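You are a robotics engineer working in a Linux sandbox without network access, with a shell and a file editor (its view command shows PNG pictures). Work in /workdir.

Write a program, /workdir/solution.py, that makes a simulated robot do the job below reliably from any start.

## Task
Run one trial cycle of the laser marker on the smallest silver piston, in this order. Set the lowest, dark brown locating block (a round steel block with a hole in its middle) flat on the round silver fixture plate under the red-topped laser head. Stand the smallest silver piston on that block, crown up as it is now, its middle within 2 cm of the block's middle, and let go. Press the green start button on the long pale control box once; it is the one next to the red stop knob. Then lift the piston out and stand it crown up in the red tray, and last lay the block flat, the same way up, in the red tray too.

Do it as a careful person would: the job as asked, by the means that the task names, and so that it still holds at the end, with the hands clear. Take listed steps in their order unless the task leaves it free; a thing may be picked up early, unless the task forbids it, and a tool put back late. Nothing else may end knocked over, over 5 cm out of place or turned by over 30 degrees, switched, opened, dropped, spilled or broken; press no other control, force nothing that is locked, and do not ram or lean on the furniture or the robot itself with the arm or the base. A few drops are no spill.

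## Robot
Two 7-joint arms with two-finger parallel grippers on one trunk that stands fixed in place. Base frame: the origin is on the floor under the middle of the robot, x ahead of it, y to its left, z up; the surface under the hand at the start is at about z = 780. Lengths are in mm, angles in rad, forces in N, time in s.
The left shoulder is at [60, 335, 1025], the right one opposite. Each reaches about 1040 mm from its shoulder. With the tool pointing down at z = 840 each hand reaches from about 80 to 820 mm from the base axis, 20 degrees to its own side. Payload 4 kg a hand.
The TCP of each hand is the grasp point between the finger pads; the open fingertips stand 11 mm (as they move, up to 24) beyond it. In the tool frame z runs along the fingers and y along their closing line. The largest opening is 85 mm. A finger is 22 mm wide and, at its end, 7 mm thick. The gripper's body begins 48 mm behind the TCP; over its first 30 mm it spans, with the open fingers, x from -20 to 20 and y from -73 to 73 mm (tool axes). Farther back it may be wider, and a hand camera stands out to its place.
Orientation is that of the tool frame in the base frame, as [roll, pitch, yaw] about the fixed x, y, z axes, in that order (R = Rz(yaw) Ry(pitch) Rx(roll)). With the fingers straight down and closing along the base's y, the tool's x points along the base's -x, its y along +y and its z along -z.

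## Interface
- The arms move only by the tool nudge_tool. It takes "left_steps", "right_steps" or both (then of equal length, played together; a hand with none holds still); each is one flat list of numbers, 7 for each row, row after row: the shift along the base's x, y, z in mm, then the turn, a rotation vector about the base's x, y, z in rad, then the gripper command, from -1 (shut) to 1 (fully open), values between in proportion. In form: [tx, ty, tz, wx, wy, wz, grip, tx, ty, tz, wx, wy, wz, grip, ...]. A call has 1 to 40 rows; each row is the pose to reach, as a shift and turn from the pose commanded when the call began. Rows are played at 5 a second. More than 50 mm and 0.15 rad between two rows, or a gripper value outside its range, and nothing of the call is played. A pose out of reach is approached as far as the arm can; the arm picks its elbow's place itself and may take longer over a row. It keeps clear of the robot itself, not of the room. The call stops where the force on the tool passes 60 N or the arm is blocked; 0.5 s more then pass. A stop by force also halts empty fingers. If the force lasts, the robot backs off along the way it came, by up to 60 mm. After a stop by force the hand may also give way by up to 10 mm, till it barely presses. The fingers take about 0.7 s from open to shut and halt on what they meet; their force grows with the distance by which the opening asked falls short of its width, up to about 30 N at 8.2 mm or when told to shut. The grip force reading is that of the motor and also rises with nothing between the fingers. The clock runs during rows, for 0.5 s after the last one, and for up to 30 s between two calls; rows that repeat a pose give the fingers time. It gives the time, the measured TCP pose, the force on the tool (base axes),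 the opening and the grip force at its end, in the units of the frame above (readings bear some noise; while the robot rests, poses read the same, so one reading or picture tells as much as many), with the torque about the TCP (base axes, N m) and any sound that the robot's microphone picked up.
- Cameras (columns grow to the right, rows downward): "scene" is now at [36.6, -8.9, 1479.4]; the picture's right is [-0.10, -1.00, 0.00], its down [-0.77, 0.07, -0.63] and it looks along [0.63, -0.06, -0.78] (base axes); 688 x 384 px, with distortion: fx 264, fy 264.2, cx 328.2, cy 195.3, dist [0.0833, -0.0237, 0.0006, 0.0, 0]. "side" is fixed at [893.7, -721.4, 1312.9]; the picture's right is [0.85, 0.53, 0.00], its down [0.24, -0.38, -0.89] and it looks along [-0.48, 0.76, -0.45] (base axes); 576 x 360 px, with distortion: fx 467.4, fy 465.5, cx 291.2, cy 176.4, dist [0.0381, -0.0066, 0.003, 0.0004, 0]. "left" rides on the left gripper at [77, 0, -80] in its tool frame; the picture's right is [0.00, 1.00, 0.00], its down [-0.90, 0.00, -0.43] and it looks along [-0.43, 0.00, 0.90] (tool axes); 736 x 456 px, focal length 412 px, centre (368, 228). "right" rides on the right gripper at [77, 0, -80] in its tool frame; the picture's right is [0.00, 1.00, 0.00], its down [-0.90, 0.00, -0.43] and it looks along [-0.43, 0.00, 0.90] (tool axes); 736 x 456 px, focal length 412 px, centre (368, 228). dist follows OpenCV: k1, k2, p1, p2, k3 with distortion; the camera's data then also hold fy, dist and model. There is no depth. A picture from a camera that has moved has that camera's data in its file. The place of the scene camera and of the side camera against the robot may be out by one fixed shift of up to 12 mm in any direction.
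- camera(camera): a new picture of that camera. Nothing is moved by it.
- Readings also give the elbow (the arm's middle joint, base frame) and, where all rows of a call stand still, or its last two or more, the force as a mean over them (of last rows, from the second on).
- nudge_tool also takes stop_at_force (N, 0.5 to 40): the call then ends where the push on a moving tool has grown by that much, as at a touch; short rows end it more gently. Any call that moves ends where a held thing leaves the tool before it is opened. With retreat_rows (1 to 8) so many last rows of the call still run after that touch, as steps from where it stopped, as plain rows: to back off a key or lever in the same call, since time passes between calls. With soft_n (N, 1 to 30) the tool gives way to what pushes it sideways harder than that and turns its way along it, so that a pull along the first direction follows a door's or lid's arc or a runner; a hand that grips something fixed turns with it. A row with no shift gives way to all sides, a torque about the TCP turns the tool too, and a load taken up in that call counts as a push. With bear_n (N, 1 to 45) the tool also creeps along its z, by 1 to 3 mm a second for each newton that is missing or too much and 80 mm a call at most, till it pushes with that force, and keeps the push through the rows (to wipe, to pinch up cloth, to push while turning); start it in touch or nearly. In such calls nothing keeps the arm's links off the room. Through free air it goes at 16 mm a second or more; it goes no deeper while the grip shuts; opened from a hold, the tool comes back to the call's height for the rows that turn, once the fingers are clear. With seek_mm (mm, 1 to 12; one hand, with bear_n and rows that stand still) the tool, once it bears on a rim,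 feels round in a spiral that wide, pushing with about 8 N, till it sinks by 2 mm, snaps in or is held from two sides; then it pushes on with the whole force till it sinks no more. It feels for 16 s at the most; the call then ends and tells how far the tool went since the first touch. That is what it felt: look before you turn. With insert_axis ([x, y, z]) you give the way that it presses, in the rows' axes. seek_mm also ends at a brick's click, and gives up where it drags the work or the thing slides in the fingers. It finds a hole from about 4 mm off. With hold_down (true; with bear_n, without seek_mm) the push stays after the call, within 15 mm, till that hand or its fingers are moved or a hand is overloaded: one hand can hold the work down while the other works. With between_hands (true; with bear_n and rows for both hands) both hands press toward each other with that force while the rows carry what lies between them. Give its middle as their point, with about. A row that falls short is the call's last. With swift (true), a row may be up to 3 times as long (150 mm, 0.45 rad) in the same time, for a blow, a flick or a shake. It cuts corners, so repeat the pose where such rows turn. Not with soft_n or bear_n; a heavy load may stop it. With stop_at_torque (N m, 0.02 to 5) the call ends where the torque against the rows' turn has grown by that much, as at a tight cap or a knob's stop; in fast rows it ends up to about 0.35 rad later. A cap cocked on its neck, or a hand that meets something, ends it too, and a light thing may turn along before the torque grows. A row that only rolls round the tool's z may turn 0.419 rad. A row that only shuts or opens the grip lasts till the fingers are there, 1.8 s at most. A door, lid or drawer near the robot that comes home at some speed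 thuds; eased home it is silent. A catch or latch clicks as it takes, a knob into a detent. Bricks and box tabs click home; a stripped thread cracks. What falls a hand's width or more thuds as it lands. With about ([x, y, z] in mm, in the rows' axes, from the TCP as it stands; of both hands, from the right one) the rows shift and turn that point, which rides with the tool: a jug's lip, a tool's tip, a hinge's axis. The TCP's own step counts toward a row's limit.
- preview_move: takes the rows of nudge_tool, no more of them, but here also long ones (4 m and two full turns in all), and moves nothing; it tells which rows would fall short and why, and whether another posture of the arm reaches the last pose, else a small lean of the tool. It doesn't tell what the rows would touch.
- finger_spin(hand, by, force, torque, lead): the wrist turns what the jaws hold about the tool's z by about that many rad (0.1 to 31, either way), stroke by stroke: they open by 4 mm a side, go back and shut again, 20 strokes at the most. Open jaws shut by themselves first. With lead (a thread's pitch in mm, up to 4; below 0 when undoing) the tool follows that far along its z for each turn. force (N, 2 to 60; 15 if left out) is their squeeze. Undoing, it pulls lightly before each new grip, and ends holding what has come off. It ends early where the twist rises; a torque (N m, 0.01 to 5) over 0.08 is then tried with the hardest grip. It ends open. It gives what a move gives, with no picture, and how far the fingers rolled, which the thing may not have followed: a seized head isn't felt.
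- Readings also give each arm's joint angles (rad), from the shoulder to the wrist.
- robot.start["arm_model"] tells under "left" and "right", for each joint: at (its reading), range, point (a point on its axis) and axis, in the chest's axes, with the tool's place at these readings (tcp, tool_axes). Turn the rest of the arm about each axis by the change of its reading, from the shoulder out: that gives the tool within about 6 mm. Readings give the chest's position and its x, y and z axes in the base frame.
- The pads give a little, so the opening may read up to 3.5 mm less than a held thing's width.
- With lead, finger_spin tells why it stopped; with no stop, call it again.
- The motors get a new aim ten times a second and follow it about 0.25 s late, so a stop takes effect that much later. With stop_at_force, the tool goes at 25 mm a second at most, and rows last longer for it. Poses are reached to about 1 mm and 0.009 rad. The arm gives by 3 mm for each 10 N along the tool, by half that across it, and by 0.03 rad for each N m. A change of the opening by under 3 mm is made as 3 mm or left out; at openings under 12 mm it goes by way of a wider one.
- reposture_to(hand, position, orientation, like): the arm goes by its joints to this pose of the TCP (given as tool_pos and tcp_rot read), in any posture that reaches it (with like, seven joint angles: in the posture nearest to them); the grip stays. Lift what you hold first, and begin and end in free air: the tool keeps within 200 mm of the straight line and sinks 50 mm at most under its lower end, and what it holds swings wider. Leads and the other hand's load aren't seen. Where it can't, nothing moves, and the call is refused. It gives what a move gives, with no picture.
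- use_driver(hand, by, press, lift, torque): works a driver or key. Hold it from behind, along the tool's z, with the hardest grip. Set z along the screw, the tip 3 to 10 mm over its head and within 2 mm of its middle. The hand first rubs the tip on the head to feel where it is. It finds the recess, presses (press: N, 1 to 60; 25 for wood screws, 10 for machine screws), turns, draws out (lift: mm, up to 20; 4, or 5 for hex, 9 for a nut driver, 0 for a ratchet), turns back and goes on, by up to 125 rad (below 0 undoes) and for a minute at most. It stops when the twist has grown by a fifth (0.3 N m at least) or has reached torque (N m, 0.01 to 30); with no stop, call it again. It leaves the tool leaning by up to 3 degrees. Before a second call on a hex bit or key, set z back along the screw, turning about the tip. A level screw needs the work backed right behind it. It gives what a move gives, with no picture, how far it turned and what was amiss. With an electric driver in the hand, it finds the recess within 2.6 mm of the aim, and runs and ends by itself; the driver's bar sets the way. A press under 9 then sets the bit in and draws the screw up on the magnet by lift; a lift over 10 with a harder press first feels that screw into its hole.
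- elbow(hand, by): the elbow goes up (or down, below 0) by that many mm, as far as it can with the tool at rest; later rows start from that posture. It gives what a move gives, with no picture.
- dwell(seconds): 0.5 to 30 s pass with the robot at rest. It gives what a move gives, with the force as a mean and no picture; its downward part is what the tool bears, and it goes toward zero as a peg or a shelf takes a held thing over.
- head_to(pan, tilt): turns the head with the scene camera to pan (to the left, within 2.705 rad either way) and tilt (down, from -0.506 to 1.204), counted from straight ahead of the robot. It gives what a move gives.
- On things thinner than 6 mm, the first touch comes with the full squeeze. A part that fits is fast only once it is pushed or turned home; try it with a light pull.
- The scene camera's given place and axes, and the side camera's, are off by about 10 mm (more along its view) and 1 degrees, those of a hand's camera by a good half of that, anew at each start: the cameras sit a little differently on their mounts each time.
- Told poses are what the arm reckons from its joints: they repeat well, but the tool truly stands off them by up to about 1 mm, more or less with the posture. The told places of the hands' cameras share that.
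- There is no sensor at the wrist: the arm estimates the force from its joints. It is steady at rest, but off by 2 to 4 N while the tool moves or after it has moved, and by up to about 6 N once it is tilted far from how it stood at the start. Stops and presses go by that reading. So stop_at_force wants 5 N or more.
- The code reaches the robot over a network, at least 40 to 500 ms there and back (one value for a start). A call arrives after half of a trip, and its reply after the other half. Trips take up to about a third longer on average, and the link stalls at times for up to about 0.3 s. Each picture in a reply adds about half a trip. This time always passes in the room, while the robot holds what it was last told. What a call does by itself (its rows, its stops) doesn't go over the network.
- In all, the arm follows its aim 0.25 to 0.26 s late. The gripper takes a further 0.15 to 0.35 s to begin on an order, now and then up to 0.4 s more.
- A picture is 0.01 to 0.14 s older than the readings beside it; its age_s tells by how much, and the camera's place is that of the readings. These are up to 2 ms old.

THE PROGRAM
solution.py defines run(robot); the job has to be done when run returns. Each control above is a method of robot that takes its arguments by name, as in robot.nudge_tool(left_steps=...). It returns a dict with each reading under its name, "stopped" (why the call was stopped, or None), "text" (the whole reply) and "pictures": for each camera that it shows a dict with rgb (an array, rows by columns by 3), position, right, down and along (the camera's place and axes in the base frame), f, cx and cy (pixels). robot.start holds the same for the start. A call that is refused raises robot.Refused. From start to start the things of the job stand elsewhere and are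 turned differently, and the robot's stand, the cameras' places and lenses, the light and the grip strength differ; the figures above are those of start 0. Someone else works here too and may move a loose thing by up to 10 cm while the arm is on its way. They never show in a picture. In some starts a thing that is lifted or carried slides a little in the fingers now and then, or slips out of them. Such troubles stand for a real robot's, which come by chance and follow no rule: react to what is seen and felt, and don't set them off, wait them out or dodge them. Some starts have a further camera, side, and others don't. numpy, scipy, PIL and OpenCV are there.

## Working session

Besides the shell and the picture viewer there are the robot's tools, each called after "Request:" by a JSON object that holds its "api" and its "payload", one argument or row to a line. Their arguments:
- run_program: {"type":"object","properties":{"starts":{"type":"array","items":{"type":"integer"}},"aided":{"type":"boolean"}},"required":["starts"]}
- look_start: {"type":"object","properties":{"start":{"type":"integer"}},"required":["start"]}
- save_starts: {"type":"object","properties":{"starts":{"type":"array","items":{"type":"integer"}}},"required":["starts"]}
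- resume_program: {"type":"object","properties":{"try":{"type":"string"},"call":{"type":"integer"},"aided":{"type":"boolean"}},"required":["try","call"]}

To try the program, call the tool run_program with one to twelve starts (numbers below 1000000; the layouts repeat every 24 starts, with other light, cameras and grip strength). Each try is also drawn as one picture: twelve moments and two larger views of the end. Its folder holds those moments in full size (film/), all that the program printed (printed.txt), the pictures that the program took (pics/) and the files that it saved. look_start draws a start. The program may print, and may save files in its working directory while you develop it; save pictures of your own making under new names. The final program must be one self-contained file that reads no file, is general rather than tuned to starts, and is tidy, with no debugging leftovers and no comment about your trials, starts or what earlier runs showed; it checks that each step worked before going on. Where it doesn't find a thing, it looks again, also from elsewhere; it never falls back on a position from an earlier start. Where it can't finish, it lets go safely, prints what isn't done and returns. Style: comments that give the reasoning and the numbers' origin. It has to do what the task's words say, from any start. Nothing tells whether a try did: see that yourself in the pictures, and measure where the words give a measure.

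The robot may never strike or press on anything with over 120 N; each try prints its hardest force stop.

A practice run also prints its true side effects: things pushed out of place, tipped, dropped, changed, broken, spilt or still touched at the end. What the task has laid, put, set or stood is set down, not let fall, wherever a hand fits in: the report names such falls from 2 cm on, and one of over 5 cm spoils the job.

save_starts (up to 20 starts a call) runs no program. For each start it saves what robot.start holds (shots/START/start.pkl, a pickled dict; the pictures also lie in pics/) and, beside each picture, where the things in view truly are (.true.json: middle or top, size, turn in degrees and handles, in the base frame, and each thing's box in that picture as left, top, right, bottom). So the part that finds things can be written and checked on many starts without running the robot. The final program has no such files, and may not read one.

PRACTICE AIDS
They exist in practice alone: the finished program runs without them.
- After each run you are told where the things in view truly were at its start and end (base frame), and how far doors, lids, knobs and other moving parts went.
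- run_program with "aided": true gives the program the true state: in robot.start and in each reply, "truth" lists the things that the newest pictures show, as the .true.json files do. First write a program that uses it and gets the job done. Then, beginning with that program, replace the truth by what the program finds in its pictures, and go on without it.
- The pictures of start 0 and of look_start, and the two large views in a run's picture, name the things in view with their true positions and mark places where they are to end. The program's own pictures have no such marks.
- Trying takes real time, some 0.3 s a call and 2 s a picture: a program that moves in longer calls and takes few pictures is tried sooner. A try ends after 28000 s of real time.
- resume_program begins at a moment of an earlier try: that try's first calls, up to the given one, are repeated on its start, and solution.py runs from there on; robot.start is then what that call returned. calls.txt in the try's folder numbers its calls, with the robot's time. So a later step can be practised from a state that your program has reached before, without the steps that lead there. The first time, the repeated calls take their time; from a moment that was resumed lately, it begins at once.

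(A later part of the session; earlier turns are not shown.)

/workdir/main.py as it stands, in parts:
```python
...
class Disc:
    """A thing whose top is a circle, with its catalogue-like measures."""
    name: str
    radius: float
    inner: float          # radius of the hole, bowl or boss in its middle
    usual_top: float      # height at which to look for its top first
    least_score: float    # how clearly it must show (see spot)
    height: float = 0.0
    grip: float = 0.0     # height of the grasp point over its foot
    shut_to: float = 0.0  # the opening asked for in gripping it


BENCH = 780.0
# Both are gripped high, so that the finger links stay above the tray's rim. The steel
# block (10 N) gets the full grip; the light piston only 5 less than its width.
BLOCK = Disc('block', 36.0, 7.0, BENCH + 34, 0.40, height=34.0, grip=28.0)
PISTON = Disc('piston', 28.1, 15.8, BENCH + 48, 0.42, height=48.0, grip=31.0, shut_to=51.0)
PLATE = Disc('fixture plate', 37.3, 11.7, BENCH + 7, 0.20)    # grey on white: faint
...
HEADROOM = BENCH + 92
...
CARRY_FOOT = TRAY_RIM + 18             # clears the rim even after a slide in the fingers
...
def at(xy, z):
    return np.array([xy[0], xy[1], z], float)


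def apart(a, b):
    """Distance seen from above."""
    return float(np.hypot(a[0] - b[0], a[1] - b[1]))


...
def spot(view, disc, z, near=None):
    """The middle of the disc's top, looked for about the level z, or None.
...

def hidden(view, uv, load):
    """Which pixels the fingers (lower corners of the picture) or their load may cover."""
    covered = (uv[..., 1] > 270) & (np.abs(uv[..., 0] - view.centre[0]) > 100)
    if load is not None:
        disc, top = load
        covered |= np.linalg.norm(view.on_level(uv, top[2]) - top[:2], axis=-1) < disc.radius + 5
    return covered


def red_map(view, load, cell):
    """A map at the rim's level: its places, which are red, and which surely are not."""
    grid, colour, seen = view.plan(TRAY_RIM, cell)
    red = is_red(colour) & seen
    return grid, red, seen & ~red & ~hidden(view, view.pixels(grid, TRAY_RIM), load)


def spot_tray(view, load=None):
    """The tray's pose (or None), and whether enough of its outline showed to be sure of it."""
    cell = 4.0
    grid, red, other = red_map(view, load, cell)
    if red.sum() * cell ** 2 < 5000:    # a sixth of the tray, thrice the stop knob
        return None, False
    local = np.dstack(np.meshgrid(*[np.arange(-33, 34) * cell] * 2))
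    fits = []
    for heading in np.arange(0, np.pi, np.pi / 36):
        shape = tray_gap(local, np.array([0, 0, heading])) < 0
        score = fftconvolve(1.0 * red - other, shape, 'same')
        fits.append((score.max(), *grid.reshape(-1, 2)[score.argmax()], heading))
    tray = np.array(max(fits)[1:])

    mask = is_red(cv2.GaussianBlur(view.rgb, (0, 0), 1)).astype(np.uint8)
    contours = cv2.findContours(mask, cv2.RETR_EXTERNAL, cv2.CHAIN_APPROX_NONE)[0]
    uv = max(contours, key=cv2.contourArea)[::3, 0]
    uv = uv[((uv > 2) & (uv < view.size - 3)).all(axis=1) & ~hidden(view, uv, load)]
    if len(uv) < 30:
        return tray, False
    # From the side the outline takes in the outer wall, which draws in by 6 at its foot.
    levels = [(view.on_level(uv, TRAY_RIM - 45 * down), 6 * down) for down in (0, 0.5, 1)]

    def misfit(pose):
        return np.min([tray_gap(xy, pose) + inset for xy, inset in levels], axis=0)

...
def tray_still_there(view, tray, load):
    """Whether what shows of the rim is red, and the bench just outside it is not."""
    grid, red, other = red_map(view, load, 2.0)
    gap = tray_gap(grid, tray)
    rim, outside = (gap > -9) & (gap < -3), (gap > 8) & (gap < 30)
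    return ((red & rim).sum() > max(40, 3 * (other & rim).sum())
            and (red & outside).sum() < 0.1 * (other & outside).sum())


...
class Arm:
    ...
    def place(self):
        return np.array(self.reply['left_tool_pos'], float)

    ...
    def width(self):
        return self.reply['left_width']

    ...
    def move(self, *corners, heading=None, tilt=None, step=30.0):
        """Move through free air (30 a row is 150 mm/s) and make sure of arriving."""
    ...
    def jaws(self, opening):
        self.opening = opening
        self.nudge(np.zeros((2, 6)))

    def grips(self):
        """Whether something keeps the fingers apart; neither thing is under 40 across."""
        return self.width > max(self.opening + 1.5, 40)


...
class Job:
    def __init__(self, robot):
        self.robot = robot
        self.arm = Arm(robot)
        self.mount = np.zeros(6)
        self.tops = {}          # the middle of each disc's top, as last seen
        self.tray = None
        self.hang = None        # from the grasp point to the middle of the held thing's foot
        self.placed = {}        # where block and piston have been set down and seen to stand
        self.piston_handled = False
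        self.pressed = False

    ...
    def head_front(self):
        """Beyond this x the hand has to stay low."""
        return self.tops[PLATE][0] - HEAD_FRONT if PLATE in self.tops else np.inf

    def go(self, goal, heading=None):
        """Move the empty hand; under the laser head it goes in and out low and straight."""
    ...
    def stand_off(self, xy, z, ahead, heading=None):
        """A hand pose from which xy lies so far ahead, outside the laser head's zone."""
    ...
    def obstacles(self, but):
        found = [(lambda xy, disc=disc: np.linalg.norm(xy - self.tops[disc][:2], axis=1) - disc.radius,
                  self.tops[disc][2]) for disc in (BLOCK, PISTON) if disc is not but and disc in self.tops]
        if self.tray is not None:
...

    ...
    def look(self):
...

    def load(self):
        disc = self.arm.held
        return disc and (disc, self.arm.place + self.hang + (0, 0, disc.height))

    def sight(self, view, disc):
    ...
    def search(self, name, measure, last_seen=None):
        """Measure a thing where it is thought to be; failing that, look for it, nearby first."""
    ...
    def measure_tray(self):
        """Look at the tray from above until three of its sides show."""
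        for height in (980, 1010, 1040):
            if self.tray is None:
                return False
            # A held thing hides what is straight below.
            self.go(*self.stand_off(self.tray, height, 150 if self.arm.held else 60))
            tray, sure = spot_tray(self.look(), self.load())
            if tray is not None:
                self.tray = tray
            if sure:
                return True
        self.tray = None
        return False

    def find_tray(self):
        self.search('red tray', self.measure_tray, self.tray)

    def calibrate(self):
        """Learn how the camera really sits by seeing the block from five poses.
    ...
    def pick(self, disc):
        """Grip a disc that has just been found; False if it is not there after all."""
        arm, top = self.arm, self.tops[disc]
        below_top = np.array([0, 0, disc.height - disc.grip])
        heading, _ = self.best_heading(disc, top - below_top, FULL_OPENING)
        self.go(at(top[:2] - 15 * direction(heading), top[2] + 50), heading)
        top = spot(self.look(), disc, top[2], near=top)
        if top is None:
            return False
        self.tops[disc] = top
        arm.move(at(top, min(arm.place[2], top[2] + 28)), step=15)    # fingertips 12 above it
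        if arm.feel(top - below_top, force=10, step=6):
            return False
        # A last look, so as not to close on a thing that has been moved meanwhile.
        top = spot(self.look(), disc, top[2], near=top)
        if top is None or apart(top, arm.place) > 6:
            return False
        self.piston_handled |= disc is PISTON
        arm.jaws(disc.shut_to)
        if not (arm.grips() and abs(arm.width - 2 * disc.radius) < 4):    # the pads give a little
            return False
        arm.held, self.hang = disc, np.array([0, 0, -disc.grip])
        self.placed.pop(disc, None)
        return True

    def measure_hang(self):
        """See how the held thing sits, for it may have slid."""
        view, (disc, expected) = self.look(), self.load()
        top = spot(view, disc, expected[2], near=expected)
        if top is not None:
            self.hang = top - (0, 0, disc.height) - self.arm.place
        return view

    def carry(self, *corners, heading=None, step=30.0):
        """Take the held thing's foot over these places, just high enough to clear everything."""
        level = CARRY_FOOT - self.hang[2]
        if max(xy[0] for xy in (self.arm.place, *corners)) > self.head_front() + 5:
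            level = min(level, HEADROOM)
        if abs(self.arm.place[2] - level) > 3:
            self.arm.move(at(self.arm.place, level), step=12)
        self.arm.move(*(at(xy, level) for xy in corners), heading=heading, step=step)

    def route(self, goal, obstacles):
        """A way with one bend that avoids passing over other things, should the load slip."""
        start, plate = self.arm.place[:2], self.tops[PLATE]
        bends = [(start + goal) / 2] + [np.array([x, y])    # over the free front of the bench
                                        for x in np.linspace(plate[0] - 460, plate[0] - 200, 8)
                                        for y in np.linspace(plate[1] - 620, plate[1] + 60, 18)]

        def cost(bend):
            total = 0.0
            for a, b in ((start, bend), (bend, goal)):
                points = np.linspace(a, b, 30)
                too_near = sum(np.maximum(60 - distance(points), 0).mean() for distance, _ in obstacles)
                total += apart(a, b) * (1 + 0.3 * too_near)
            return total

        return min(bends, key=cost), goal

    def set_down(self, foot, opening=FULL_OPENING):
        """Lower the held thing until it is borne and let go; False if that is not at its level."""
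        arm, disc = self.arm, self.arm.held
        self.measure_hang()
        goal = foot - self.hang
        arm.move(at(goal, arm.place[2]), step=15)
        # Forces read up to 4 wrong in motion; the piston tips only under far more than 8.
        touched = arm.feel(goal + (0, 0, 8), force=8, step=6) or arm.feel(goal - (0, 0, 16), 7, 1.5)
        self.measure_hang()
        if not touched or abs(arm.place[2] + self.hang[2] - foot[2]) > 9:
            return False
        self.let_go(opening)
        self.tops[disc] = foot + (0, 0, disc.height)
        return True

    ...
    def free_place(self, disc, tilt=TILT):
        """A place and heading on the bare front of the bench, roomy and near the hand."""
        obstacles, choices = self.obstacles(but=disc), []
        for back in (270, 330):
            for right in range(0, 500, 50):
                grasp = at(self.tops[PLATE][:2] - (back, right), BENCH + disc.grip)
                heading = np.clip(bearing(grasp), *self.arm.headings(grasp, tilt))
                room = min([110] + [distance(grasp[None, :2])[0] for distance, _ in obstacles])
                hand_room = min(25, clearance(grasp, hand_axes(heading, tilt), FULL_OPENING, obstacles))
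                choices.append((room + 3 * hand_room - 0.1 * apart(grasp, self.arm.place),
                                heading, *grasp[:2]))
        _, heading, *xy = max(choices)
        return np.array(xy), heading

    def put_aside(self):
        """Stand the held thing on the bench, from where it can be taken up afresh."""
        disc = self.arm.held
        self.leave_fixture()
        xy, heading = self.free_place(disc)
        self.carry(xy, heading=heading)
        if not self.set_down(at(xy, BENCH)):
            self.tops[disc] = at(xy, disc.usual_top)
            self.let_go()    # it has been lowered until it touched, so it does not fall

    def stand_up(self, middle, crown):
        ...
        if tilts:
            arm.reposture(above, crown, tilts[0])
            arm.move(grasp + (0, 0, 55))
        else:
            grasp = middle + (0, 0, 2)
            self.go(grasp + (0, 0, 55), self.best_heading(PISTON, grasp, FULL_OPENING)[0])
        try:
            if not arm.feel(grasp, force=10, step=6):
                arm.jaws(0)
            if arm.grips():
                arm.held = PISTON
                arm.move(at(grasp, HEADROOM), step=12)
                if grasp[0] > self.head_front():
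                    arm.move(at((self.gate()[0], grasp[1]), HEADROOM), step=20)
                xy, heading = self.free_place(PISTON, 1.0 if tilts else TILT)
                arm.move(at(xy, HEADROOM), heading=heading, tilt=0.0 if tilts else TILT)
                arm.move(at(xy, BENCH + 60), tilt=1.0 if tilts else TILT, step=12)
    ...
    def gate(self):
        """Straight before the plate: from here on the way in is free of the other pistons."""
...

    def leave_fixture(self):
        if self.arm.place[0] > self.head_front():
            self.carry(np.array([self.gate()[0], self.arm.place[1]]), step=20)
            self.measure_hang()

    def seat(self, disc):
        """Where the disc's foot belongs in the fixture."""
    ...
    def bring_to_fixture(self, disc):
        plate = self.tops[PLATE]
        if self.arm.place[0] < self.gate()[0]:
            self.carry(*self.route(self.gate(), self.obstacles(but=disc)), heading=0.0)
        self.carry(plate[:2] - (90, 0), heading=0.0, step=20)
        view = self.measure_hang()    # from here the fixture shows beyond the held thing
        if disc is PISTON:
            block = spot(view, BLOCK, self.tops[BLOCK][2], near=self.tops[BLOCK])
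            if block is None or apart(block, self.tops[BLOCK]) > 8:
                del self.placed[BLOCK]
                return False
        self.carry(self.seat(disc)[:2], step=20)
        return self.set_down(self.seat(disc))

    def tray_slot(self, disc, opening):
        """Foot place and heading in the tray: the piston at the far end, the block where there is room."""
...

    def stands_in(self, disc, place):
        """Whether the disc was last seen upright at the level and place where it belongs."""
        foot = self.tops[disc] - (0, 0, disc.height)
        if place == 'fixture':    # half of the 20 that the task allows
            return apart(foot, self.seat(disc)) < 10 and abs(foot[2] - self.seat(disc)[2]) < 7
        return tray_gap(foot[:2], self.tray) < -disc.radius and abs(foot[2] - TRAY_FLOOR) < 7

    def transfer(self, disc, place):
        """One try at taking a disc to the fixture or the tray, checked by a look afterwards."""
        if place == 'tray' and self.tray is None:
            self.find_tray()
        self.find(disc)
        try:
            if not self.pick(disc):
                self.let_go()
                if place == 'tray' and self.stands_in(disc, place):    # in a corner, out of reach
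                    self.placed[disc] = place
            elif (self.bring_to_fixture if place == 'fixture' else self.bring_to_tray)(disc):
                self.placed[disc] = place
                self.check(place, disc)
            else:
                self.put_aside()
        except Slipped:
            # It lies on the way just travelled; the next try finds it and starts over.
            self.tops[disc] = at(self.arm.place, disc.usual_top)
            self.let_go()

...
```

```bash
cd /workdir && cp main.py main_v1.py && python - <<'E'
s=open('main.py').read()
def rep(a,b,n=1):
    global s
    assert s.count(a)==n,(s.count(a),a)
    s=s.replace(a,b)
rep("""    shut_to: float = 0.0  # the opening asked for in gripping it
""","")
rep("""# Both are gripped high, so that the finger links stay above the tray's rim. The steel
# block (10 N) gets the full grip; the light piston only 5 less than its width.
""","""# Both are gripped high, so that the finger links stay above the tray's rim.
""")
rep(", grip=31.0, shut_to=51.0)",", grip=31.0)")
rep("arm.jaws(disc.shut_to)","arm.jaws(0)")
rep("return self.width > max(self.opening + 1.5, 40)","return self.width > 40")
rep("def hidden(view, uv, load):","def hidden(view, uv, load=None):")
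rep("def red_map(view, load, cell):","def red_map(view, cell, load=None):")
rep("def spot_tray(view, load=None):","def spot_tray(view):")
rep("red_map(view, load, cell)","red_map(view, cell)")
rep("& ~hidden(view, uv, load)]","& ~hidden(view, uv)]")
rep("red_map(view, load, 2.0)","red_map(view, 2.0, load)")
rep("""            # A held thing hides what is straight below.
            self.go(*self.stand_off(self.tray, height, 150 if self.arm.held else 60))
            tray, sure = spot_tray(self.look(), self.load())
""","""            self.go(*self.stand_off(self.tray, height, 60))
            tray, sure = spot_tray(self.look())
""")
rep("""        disc = self.arm.held
        return disc and (disc, self.arm.place + self.hang + (0, 0, disc.height))
""","""        \"\"\"The held disc and the middle of its top.\"\"\"
        disc = self.arm.held
        return disc, self.arm.place + self.hang + (0, 0, disc.height)
""")
a=s.index("    def measure_hang(self):"); b=s.index("    def route(self")
s=s[:a]+'''    def measure_hang(self):
        """See how the held thing sits, for it may slide far down the pads unfelt."""
        view, (disc, expected) = self.look(), self.load()
        for slide in (0, 20):
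            top = spot(view, disc, expected[2] - slide, near=expected)
            if top is not None:
                self.hang = top - (0, 0, disc.height) - self.arm.place
                break
        return view

    def carry(self, *corners, heading=None, step=30.0):
        """Take the held thing over these places, just high enough to clear everything.

        It goes in stages with a look at the load after each, the last of which is returned.
        A stage ends at most 35 past an obstacle, so a load that has slid shoves nothing far.
        """
        arm, corners = self.arm, list(corners)
        heading = arm.heading if heading is None else heading
        under_head = max(xy[0] for xy in (arm.place, *corners)) > self.head_front() + 5
        view = None
        for _ in range(40):
            level = min(CARRY_FOOT - self.hang[2], HEADROOM if under_head else np.inf)
            if abs(arm.place[2] - level) > 4:
                arm.move(at(arm.place, level), step=12)
            elif corners:
                here, ahead = arm.place[:2], apart(arm.place, corners[0]) + 1e-6
                left = ahead + sum(map(apart, corners, corners[1:]))
                way = np.linspace(here, corners[0], 50)
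                free = [ahead * np.argmax(gaps < 0) / 49 for distance, _ in self.obstacles(but=arm.held)
                        for gaps in [distance(way) - arm.held.radius - 5] if gaps.min() < 0]
                length = min(ahead, min(free, default=np.inf) + 35)
                goal = corners.pop(0) if length > ahead - 10 else here + (corners[0] - here) * length / ahead
                arm.move(at(goal, level), step=step,
                         heading=arm.heading + (heading - arm.heading) * apart(here, goal) / left)
            else:
                break
            view = self.measure_hang()
        return view or self.measure_hang()

'''+s[b:]
rep("""        self.measure_hang()
        goal = foot - self.hang
""","""        goal = foot - self.hang
""")
rep("""            self.carry(np.array([self.gate()[0], self.arm.place[1]]), step=20)
            self.measure_hang()
""","""            self.carry(np.array([self.gate()[0], self.arm.place[1]]), step=20)
""")
rep("""        self.carry(plate[:2] - (90, 0), heading=0.0, step=20)
        view = self.measure_hang()    # from here the fixture shows beyond the held thing
        if disc is PISTON:
""","""        view = self.carry(plate[:2] - (90, 0), heading=0.0, step=20)
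        if self.arm.place[2] + self.hang[2] < self.seat(disc)[2] + 8:
            return False    # it has slid, and the laser head leaves no room to lift it
        if disc is PISTON:    # from here the block shows beyond the held piston
""")
a=s.index("        self.leave_fixture()\n        for _ in range(3):"); b=s.index("    def stands_in")
s=s[:a]+'''        self.leave_fixture()
        foot, heading = self.tray_slot(disc, opening)
        view = self.carry(foot[:2], heading=heading)
        self.tray_moved = not tray_still_there(view, self.tray, self.load())
        return not self.tray_moved and self.set_down(foot, opening)

'''+s[b:]
rep("""        self.tray = None
        self.hang = None ""","""        self.tray = None
        self.tray_moved = False
        self.hang = None """)
rep("""        self.search('red tray', self.measure_tray, self.tray)
""","""        self.search('red tray', self.measure_tray, self.tray)
        self.tray_moved = False
""")
rep("if place == 'tray' and self.tray is None:","if self.tray_moved:")
rep("room = min([110] + [distance(grasp[None, :2])[0] for distance, _ in obstacles])",
    "# 150 is room enough even if a thing has since been moved by 100.\n                room = min([150] + [distance(grasp[None, :2])[0] for distance, _ in obstacles])")
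open('main.py','w').write(s)
E
grep -n "tray_moved\|self.tray = None" main.py; cat main.py shim.py > solution.py; python -c "import main"
```

```text
554:        self.tray = None
555:        self.tray_moved = False
698:        self.tray = None
703:        self.tray_moved = False
967:        self.tray_moved = not tray_still_there(view, self.tray, self.load())
968:        return not self.tray_moved and self.set_down(foot, opening)
979:        if self.tray_moved:
```

Request:
{"api": "run_program", "payload": {
  "starts": [3,24,25,26]
}}

```text
start 3: the program ran to its end; ended at 367 s after 242 calls; force stops 0; side effects: piston small tipped; small silver piston was let fall 3 cm into its place; picture: runs/008_start3/film.png
truly, at the start (base frame, mm): low dark locating block middle [300.0, 151.0, 797.0], turned -31.0 degrees; marking fixture top [741.0, 256.0, 781.0], turned -90.0 degrees; small silver piston middle [418.0, 146.0, 804.0], turned -37.0 degrees; green start button middle [538.0, -325.0, 826.0], slid to -0.0 (shut 0.0, open 2.0); reject tray top [387.0, -233.0, 784.0], turned 146.0 degrees; red reject tray middle [387.0, -233.0, 802.0], turned 146.0 degrees; red stop knob middle [538.0, -391.0, 852.0], slid to 0.0 (shut 0.0, open 7.0); extractor switch middle [535.0, -458.0, 834.0], turned to 40.0 degrees (shut -40.0, open 40.0); dark piston middle [657.0, -87.0, 822.0], turned 28.0 degrees; dark piston middle [684.0, 34.0, 822.0], turned -75.0 degrees; grade dial middle [535.0, -522.0, 834.0], turned to -45.0 degrees (shut -45.0, open 45.0); computer mouse middle [685.0, -350.0, 802.0], turned -78.0 degrees
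truly, at the end (base frame, mm): low dark locating block middle [738.0, 257.0, 804.0], turned 75.0 degrees; marking fixture top [741.0, 256.0, 781.0], turned -90.0 degrees; small silver piston middle [584.0, 266.0, 808.0], turned 164.0 degrees; green start button middle [538.0, -325.0, 826.0], slid to -0.0 (shut 0.0, open 2.0); reject tray top [387.0, -233.0, 784.0], turned 146.0 degrees; red reject tray middle [387.0, -233.0, 802.0], turned 146.0 degrees; red stop knob middle [538.0, -391.0, 852.0], slid to 0.0 (shut 0.0, open 7.0); extractor switch middle [535.0, -458.0, 834.0], turned to 40.0 degrees (shut -40.0, open 40.0); grade dial middle [535.0, -522.0, 834.0], turned to -45.0 degrees (shut -45.0, open 45.0); blue reset button middle [538.0, -581.0, 826.0], slid to -0.0 (shut 0.0, open 2.0)
truly, parts that move: green start button slides from 0 (shut) to 2 (open) mm: -0 at the start, -0 to 1.8 on the way, -0 at the end; red stop knob slides from 0 (shut) to 7 (open) mm: 0 at the start, 0 to 0 on the way, 0 at the end; extractor switch turns from -40 (shut) to 40 (open) degrees: 40 at the start, 40 to 40 on the way, 40 at the end; grade dial turns from -45 (shut) to 45 (open) degrees: -45 at the start, -45 to -45 on the way, -45 at the end; blue reset button slides from 0 (shut) to 2 (open) mm: -0 at the start, -0 to -0 on the way, -0 at the end; laser head slides from 0 (shut) to 60 (open) mm: -0 at the start, -0 to -0 on the way, -0 at the end; power button slides from 0 (shut) to 2 (open) mm: -0 at the start, -0 to -0 on the way, -0 at the end; bench scale tare button slides from 0 (shut) to 2 (open) mm: -0 at the start, -0 to -0 on the way, -0 at the end
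Stopped: the piston was not found
Not done: piston to the tray, block to the tray

start 24: the program ran to its end; ended at 284 s after 174 calls; force stops 0; side effects: none; picture: runs/008_start24/film.png
truly, at the start (base frame, mm): low dark locating block middle [349.0, 178.0, 797.0], turned 35.0 degrees; marking fixture top [791.0, 306.0, 781.0], turned -90.0 degrees; small silver piston middle [532.0, 183.0, 804.0], turned -132.0 degrees; green start button middle [588.0, -275.0, 826.0], slid to -0.0 (shut 0.0, open 2.0); reject tray top [402.0, -247.0, 784.0], turned 175.0 degrees; red reject tray middle [402.0, -247.0, 802.0], turned 175.0 degrees; red stop knob middle [588.0, -341.0, 852.0], slid to 0.0 (shut 0.0, open 7.0); extractor switch middle [585.0, -407.0, 834.0], turned to 40.0 degrees (shut -40.0, open 40.0); dark piston middle [707.0, -37.0, 822.0], turned 28.0 degrees; grade dial middle [585.0, -472.0, 834.0], turned to -45.0 degrees (shut -45.0, open 45.0); computer mouse middle [735.0, -300.0, 802.0], turned -78.0 degrees
truly, at the end (base frame, mm): low dark locating block middle [459.0, -253.0, 801.0], turned 79.0 degrees; marking fixture top [791.0, 306.0, 781.0], turned -90.0 degrees; small silver piston middle [368.0, -244.0, 808.0], turned 142.0 degrees; green start button middle [588.0, -275.0, 826.0], slid to -0.0 (shut 0.0, open 2.0); reject tray top [402.0, -247.0, 784.0], turned 175.0 degrees; red reject tray middle [402.0, -247.0, 802.0], turned 175.0 degrees; red stop knob middle [588.0, -341.0, 852.0], slid to 0.0 (shut 0.0, open 7.0); extractor switch middle [585.0, -407.0, 834.0], turned to 40.0 degrees (shut -40.0, open 40.0); grade dial middle [585.0, -472.0, 834.0], turned to -45.0 degrees (shut -45.0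, open 45.0); blue reset button middle [588.0, -531.0, 826.0], slid to -0.0 (shut 0.0, open 2.0); dark piston middle [707.0, -37.0, 822.0], turned 28.0 degrees; computer mouse middle [735.0, -300.0, 802.0], turned -78.0 degrees
truly, parts that move: green start button slides from 0 (shut) to 2 (open) mm: -0 at the start, -0 to 1 on the way, -0 at the end; red stop knob slides from 0 (shut) to 7 (open) mm: 0 at the start, 0 to 0 on the way, 0 at the end; extractor switch turns from -40 (shut) to 40 (open) degrees: 40 at the start, 40 to 40 on the way, 40 at the end; grade dial turns from -45 (shut) to 45 (open) degrees: -45 at the start, -45 to -45 on the way, -45 at the end; laser head slides from 0 (shut) to 60 (open) mm: -0 at the start, -0 to -0 on the way, -0 at the end; blue reset button slides from 0 (shut) to 2 (open) mm: -0 at the start, -0 to -0 on the way, -0 at the end; power button slides from 0 (shut) to 2 (open) mm: -0 at the start, -0 to -0 on the way, -0 at the end; bench scale tare button slides from 0 (shut) to 2 (open) mm: -0 at the start, -0 to -0 on the way, -0 at the end
The trial cycle is done.

start 25: the program ran to its end; ended at 329 s after 196 calls; force stops 0; side effects: none; picture: runs/008_start25/film.png
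truly, at the start (base frame, mm): low dark locating block middle [259.0, 177.0, 797.0], turned 59.0 degrees; marking fixture top [741.0, 356.0, 781.0], turned -90.0 degrees; small silver piston middle [481.0, 447.0, 804.0], turned 48.0 degrees; green start button middle [538.0, -225.0, 826.0], slid to -0.0 (shut 0.0, open 2.0); reject tray top [276.0, -103.0, 784.0], turned 99.0 degrees; red stop knob middle [538.0, -291.0, 852.0], slid to 0.0 (shut 0.0, open 7.0); dark piston middle [657.0, 13.0, 822.0], turned 28.0 degrees; red reject tray middle [276.0, -103.0, 802.0], turned 99.0 degrees; extractor switch middle [535.0, -358.0, 834.0], turned to 40.0 degrees (shut -40.0, open 40.0); dark piston middle [684.0, 134.0, 822.0], turned -75.0 degrees; computer mouse middle [685.0, -250.0, 802.0], turned -78.0 degrees; dark piston middle [781.0, 40.0, 822.0], turned 10.0 degrees; blue mouse mat middle [725.0, -207.0, 781.0], turned -78.0 degrees; silver piston middle [783.0, -140.0, 821.0], turned -30.0 degrees
truly, at the end (base frame, mm): low dark locating block middle [270.0, -58.0, 801.0], turned 109.0 degrees; marking fixture top [741.0, 356.0, 781.0], turned -90.0 degrees; small silver piston middle [284.0, -148.0, 808.0], turned -91.0 degrees; green start button middle [538.0, -225.0, 826.0], slid to -0.0 (shut 0.0, open 2.0); reject tray top [276.0, -103.0, 784.0], turned 99.0 degrees; red reject tray middle [276.0, -103.0, 802.0], turned 99.0 degrees; red stop knob middle [538.0, -291.0, 852.0], slid to 0.0 (shut 0.0, open 7.0); extractor switch middle [535.0, -358.0, 834.0], turned to 40.0 degrees (shut -40.0, open 40.0); grade dial middle [535.0, -422.0, 834.0], turned to -45.0 degrees (shut -45.0, open 45.0); dark piston middle [657.0, 13.0, 822.0], turned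 28.0 degrees
truly, parts that move: green start button slides from 0 (shut) to 2 (open) mm: -0 at the start, -0 to 2.5 on the way, -0 at the end; red stop knob slides from 0 (shut) to 7 (open) mm: 0 at the start, 0 to 0 on the way, 0 at the end; extractor switch turns from -40 (shut) to 40 (open) degrees: 40 at the start, 40 to 40 on the way, 40 at the end; laser head slides from 0 (shut) to 60 (open) mm: -0 at the start, -0 to -0 on the way, -0 at the end; grade dial turns from -45 (shut) to 45 (open) degrees: -45 at the start, -45 to -45 on the way, -45 at the end; blue reset button slides from 0 (shut) to 2 (open) mm: -0 at the start, -0 to -0 on the way, -0 at the end; power button slides from 0 (shut) to 2 (open) mm: -0 at the start, -0 to -0 on the way, -0 at the end; bench scale tare button slides from 0 (shut) to 2 (open) mm: -0 at the start, -0 to -0 on the way, -0 at the end
The trial cycle is done.

start 26: the program ran to its end; ended at 305 s after 174 calls; force stops 0; side effects: none; picture: runs/008_start26/film.png
truly, at the start (base frame, mm): low dark locating block middle [264.0, 204.0, 797.0], turned -31.0 degrees; marking fixture top [741.0, 306.0, 781.0], turned -90.0 degrees; small silver piston middle [466.0, 77.0, 804.0], turned -76.0 degrees; green start button middle [538.0, -275.0, 826.0], slid to -0.0 (shut 0.0, open 2.0); reject tray top [320.0, -163.0, 784.0], turned -125.0 degrees; red reject tray middle [320.0, -163.0, 802.0], turned -125.0 degrees; red stop knob middle [538.0, -341.0, 852.0], slid to 0.0 (shut 0.0, open 7.0)
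truly, at the end (base frame, mm): low dark locating block middle [349.0, -123.0, 801.0], turned 58.0 degrees; small silver piston middle [298.0, -196.0, 808.0], turned -94.0 degrees; green start button middle [538.0, -275.0, 826.0], slid to -0.0 (shut 0.0, open 2.0); reject tray top [320.0, -163.0, 784.0], turned -125.0 degrees; red reject tray middle [320.0, -163.0, 802.0], turned -125.0 degrees; red stop knob middle [538.0, -341.0, 852.0], slid to 0.0 (shut 0.0, open 7.0); extractor switch middle [535.0, -408.0, 834.0], turned to 40.0 degrees (shut -40.0, open 40.0); grade dial middle [535.0, -472.0, 834.0], turned to -45.0 degrees (shut -45.0, open 45.0); dark piston middle [657.0, -37.0, 822.0], turned 28.0 degrees
truly, parts that move: green start button slides from 0 (shut) to 2 (open) mm: -0 at the start, -0 to 2 on the way, -0 at the end; red stop knob slides from 0 (shut) to 7 (open) mm: 0 at the start, 0 to 0 on the way, 0 at the end; laser head slides from 0 (shut) to 60 (open) mm: -0 at the start, -0 to -0 on the way, -0 at the end; extractor switch turns from -40 (shut) to 40 (open) degrees: 40 at the start, 40 to 40 on the way, 40 at the end; grade dial turns from -45 (shut) to 45 (open) degrees: -45 at the start, -45 to -45 on the way, -45 at the end; blue reset button slides from 0 (shut) to 2 (open) mm: -0 at the start, -0 to -0 on the way, -0 at the end; bench scale tare button slides from 0 (shut) to 2 (open) mm: -0 at the start, -0 to -0 on the way, -0 at the end; keyboard drawer slides from 0 (shut) to 240 (open) mm: 0 at the start, 0 to 0 on the way, 0 at the end
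The trial cycle is done.
```

```bash
cd /workdir && cat > lg.sh <<'E'
#!/bin/bash
# lg.sh run [from] [to]: compact log
sed -E 's/ q\[[^]]*\]//; s/stopped in row ([0-9]+) \(left hand\): the force on the tool changed.*/STOP\1/; s/stopped in row ([0-9]+) \(left hand\): the held.*/LOST\1/; s/ +/ /g' runs/$1/dev.txt | grep -n "" | sed -n "${2:-1},${3:-9999}p" | cut -c1-170
E
chmod +x lg.sh; ./lg.sh 008_start3 | grep -E "!!|transfer|pick|set_down|press_start|put_aside|stand_up|measure_hang" | cut -c1-110; for s in 3 24 25 26; do grep -B7 -A1 "click" runs/008_start$s/dev.txt | sed -E 's/ q\[[^]]*\]//' | cut -c1-150; echo; done
```

```text
85:pick ['block'] -> True 
90:measure_hang [] -> V [0.3, -0.2, -27.3]
94:measure_hang [] -> V [0.3, 0.2, -27.2]
98:measure_hang [] -> V [0.5, 1.2, -27.6]
102:measure_hang [] -> V [1.1, 0.3, -26.9]
106:measure_hang [] -> V [0.9, 0.8, -27.8]
112:measure_hang [] -> V [1.0, 0.3, -27.4]
115:set_down [[737.5, 258.9, 787.0]] -> True 
124:transfer ['block', 'fixture'] -> None 
137:pick ['piston'] -> True 
142:measure_hang [] -> V [0.3, 0.5, -30.5]
143:!! play Slipped 
146:transfer ['piston', 'fixture'] -> None 
166:stand_up [[475.5, 223.3, 808.1], 0.98] -> None 
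179:pick ['piston'] -> True 
184:measure_hang [] -> V [-1.0, -6.6, -37.7]
188:measure_hang [] -> V [0.4, 0.6, -61.2]
192:measure_hang [] -> V [0.1, 0.8, -61.4]
196:measure_hang [] -> V [-0.1, 0.3, -61.5]
200:measure_hang [] -> V [-0.1, 0.2, -61.4]
204:measure_hang [] -> V [-0.1, 0.6, -60.8]
208:measure_hang [] -> V [-0.3, 0.2, -60.7]
212:measure_hang [] -> V [-0.2, 0.5, -61.5]
217:measure_hang [] -> V [0.0, 0.7, -61.1]
221:measure_hang [] -> V [-0.2, 0.9, -61.3]
227:measure_hang [] -> V [0.1, 0.5, -61.3]
230:set_down [[467.5, 258.9, 780.0]] -> True 
231:put_aside [] -> None 
232:transfer ['piston', 'fixture'] -> None 
246:pick ['piston'] -> True 
251:measure_hang [] -> V [0.0, 0.5, -30.2]
255:measure_hang [] -> V [-0.1, 0.2, -30.0]
256:!! play Slipped 
259:transfer ['piston', 'fixture'] -> None 
273:pick ['piston'] -> True 
278:measure_hang [] -> V [-0.0, 0.4, -30.4]
282:measure_hang [] -> V [-0.3, 0.1, -30.2]
286:measure_hang [] -> V [-0.3, 0.1, -29.9]
290:measure_hang [] -> V [-0.6, 0.2, -30.2]
295:measure_hang [] -> V [0.2, 0.1, -29.9]
299:measure_hang [] -> V [-0.6, 0.1, -30.0]
305:measure_hang [] -> V [-0.1, 0.1, -30.0]
308:set_down [[739.2, 258.5, 823.1]] -> True 
317:transfer ['piston', 'fixture'] -> None 
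328:press_start [] -> None 
343:pick ['piston'] -> True 
347:measure_hang [] -> V [0.5, 0.2, -29.8]
352:measure_hang [] -> V [0.5, 0.2, -29.8]
353:!! play Slipped 
356:transfer ['piston', 'tray'] -> None 
469:!! find ['piston'] Unfinished the piston was not found
470:!! transfer ['piston', 'tray'] Unfinished the piston was not found
transfer ['piston', 'fixture']  -> None 
play   -> True @[525.3, -297.3, 940.8] h-0.94 t250.1 w85.2 F[-1.4, 1.6, 0.1]   
look []  -> V pic62
spot ['V', 'start button', 830.0]  -> [539.4, -324.4, 830.9] 
find ['start button']  -> [539.4, -324.4, 830.9] 
jaws [0]  -> None @[523.9, -297.6, 940.5] h-0.94 t253.8 w0.0 F[-0.5, 1.7, -0.2]   
play   -> True @[536.5, -320.8, 868.5] h-0.94 t255.6 w0.0 F[-0.8, 1.8, -0.9]   
play   -> True @[536.8, -320.6, 853.6] h-0.94 t259.4 w0.0 F[-2.8, 6.5, 10.7]  click heard: click
play   -> True @[536.4, -320.1, 931.6] h-0.94 t261.2 w0.0 F[0.9, 0.9, -0.7]   

transfer ['piston', 'fixture']  -> None 
play   -> True @[560.1, -253.8, 939.6] h-0.87 t164.4 w85.3 F[-2.0, 1.2, 0.4]   
look []  -> V pic38
spot ['V', 'start button', 830.0]  -> [587.3, -274.4, 831.0] 
find ['start button']  -> [587.3, -274.4, 831.0] 
jaws [0]  -> None @[560.8, -252.9, 939.7] h-0.86 t168.1 w0.0 F[-1.9, -0.1, -0.4]   
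play   -> True @[584.2, -271.0, 868.6] h-0.87 t170.1 w0.0 F[-0.3, 0.1, -0.2]   
play   -> True @[584.2, -271.1, 853.3] h-0.87 t174.0 w0.0 F[-1.9, 3.4, 8.6]  click heard: click
play   -> True @[584.1, -269.4, 933.0] h-0.86 t176.0 w0.0 F[-1.5, -0.7, -0.9]   

transfer ['piston', 'fixture']  -> None 
play   -> True @[519.0, -199.6, 940.0] h-0.86 t181.0 w85.1 F[-0.1, -1.1, -0.5]   
look []  -> V pic38
spot ['V', 'start button', 830.0]  -> [538.0, -224.6, 830.1] 
find ['start button']  -> [538.0, -224.6, 830.1] 
jaws [0]  -> None @[519.0, -199.2, 940.1] h-0.86 t184.5 w0.0 F[0.2, -1.1, 1.1]   
play   -> True @[534.5, -220.8, 868.1] h-0.87 t186.7 w0.0 F[0.0, 0.2, -0.5]   
play   -> True @[535.1, -220.6, 852.4] h-0.87 t190.7 w0.0 F[0.0, 2.2, 8.8]  click heard: click
play   -> True @[534.6, -220.2, 933.2] h-0.87 t192.7 w0.0 F[0.1, -1.5, -2.1]   

transfer ['piston', 'fixture']  -> None 
play   -> True @[508.3, -252.5, 940.2] h-0.92 t180.8 w84.8 F[-0.9, -1.7, -1.1]   
look []  -> V pic38
spot ['V', 'start button', 830.0]  -> [539.6, -273.9, 829.5] 
find ['start button']  -> [539.6, -273.9, 829.5] 
jaws [0]  -> None @[508.4, -251.6, 940.4] h-0.92 t184.6 w0.0 F[-0.6, -0.9, -1.0]   
play   -> True @[536.6, -270.2, 866.6] h-0.92 t186.7 w0.0 F[-1.0, -0.9, -1.5]   
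play   -> True @[536.5, -271.0, 852.2] h-0.92 t190.7 w0.0 F[-2.0, 1.8, 9.0]  click heard: click
play   -> True @[536.9, -269.2, 931.1] h-0.92 t193.5 w0.0 F[-0.3, -2.0, -2.4]   
```

```bash
cd /workdir && ./lg.sh 008_start3 343 372; ./lg.sh 008_start3 137 166 | grep -v spot; ls runs/008_start3/pics/*.png | sed -n '66,74p'; python mont.py 3 600 $(ls runs/008_start3/pics/*.png | sed -n '66,74p')
```

```text
343:pick ['piston'] -> True 
344:play -> True @[740.2, 259.8, 873.0] h0.01 t278.9 w55.2 F[-1.0, 0.1, -1.2] 
345:look [] -> V pic66
346:spot ['V', 'piston', 890.0] {'near': [740.2, 259.8, 890.0]} -> [740.7, 260.0, 891.2] 
347:measure_hang [] -> V [0.5, 0.2, -29.8]
348:play -> True @[706.3, 260.6, 872.8] h0.01 t280.0 w55.5 F[-1.5, 0.0, 1.8] 
349:look [] -> V pic67
350:spot ['V', 'piston', 891.01] {'near': [706.8, 260.8, 891.0]} -> None 
351:spot ['V', 'piston', 871.01] {'near': [706.8, 260.8, 891.0]} -> None 
352:measure_hang [] -> V [0.5, 0.2, -29.8]
353:!! play Slipped 
354:jaws [85.0] -> None @[701.1, 260.6, 870.9] h0.01 t282.9 w84.8 F[-0.9, -0.4, 2.4] 
355:play -> True @[701.0, 260.6, 870.9] h0.01 t283.7 w84.8 F[-1.0, -0.6, 2.3] 
356:transfer ['piston', 'tray'] -> None 
357:play -> True @[700.8, 260.7, 869.8] h0.01 t284.5 w84.8 F[-1.0, -0.7, 2.7] 
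358:play -> True @[607.3, 260.9, 870.5] h0.01 t286.1 w84.8 F[0.2, -0.4, -0.2] 
359:play -> True @[607.7, 261.0, 897.2] h0.01 t287.1 w84.8 F[-0.9, -0.3, -0.3] 
360:play -> True @[607.1, 259.7, 964.2] h-0.00 t288.3 w84.8 F[0.3, 0.9, 0.4] 
361:look [] -> V pic68
362:spot ['V', 'piston', 828.0] -> None 
363:spot ['V', 'piston', 869.0] -> None 
364:spot_fallen_piston ['V'] -> None 
365:play -> True @[607.5, 261.0, 1015.5] h0.00 t289.9 w84.8 F[-1.2, -0.1, 0.2] 
366:look [] -> V pic69
367:spot ['V', 'piston', 828.0] -> None 
368:spot ['V', 'piston', 869.0] -> None 
369:spot_fallen_piston ['V'] -> None 
370:play -> True @[585.4, 309.4, 989.8] h0.00 t291.9 w84.8 F[0.3, 0.6, 0.8] 
371:look [] -> V pic70
372:spot ['V', 'piston', 828.0] -> None 
137:pick ['piston'] -> True 
138:route -> [[478.6, 203.0], [537.5, 258.9]] 
139:play -> True @[419.8, 147.0, 874.3] h-1.17 t121.3 w56.0 F[0.3, 0.7, -2.7] 
140:look [] -> V pic30
142:measure_hang [] -> V [0.3, 0.5, -30.5]
143:!! play Slipped 
144:jaws [85.0] -> None @[478.6, 203.1, 873.4] h-0.63 t125.2 w85.2 F[-1.0, 0.6, -0.2] 
145:play -> True @[478.6, 203.1, 873.4] h-0.63 t126.0 w85.2 F[-0.7, 0.6, -0.3] 
146:transfer ['piston', 'fixture'] -> None 
147:play -> True @[478.6, 203.4, 897.1] h-0.64 t127.0 w85.2 F[0.3, 1.4, 0.7] 
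148:play -> True @[454.8, 221.3, 940.1] h-0.69 t128.7 w85.2 F[-0.7, 0.3, -1.0] 
149:look [] -> V pic31
153:reposture [[479.4, 229.1, 920.1], 0.98, -0.5] -> None @[479.6, 229.1, 920.0] h0.98 t137.0 w85.2 F[1.1, 0.9, 0.4] 
154:play -> True @[478.6, 229.4, 864.8] h0.98 t138.2 w85.2 F[0.2, 0.3, 0.3] 
155:play -> True @[479.7, 228.7, 810.1] h0.98 t141.0 w85.2 F[0.1, 0.1, -0.8] 
156:jaws [0] -> None @[479.8, 228.6, 810.3] h0.98 t143.1 w55.5 F[0.0, 0.1, -1.6] 
157:play -> True @[479.9, 229.6, 872.3] h0.98 t144.9 w55.5 F[1.3, 0.6, -3.8] 
158:free_place ['piston', 1.0] -> [[467.5, 208.9], -1.01] 
159:play -> True @[467.0, 208.4, 872.0] h-1.02 t149.3 w55.5 F[-1.1, -0.4, -1.5] 
160:play -> True @[468.0, 209.2, 840.0] h-1.02 t151.9 w55.5 F[0.4, 2.0, -2.3] 
161:play -> False @[467.5, 208.6, 815.9] h-1.02 t155.6 w55.5 F[1.3, 1.5, -0.4] STOP15
162:jaws [85.0] -> None @[467.6, 208.7, 816.0] h-1.02 t157.2 w84.8 F[1.3, 1.3, -0.6] 
163:play -> True @[467.5, 208.6, 869.8] h-1.02 t158.8 w84.8 F[-0.5, 1.0, -1.6] 
164:play -> True @[467.6, 208.4, 940.7] h-1.02 t160.0 w84.8 F[1.4, 0.8, -2.7] 
165:reposture [[446.8, 230.3, 940.0], -0.81] -> None @[447.2, 231.0, 939.8] h-0.81 t162.4 w84.8 F[-0.7, -0.8, 0.8] 
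166:stand_up [[475.5, 223.3, 808.1], 0.98] -> None 
runs/008_start3/pics/203_left.png
runs/008_start3/pics/212_left.png
runs/008_start3/pics/217_left.png
runs/008_start3/pics/220_left.png
runs/008_start3/pics/223_left.png
runs/008_start3/pics/225_left.png
runs/008_start3/pics/234_left.png
runs/008_start3/pics/236_left.png
runs/008_start3/pics/238_left.png
```

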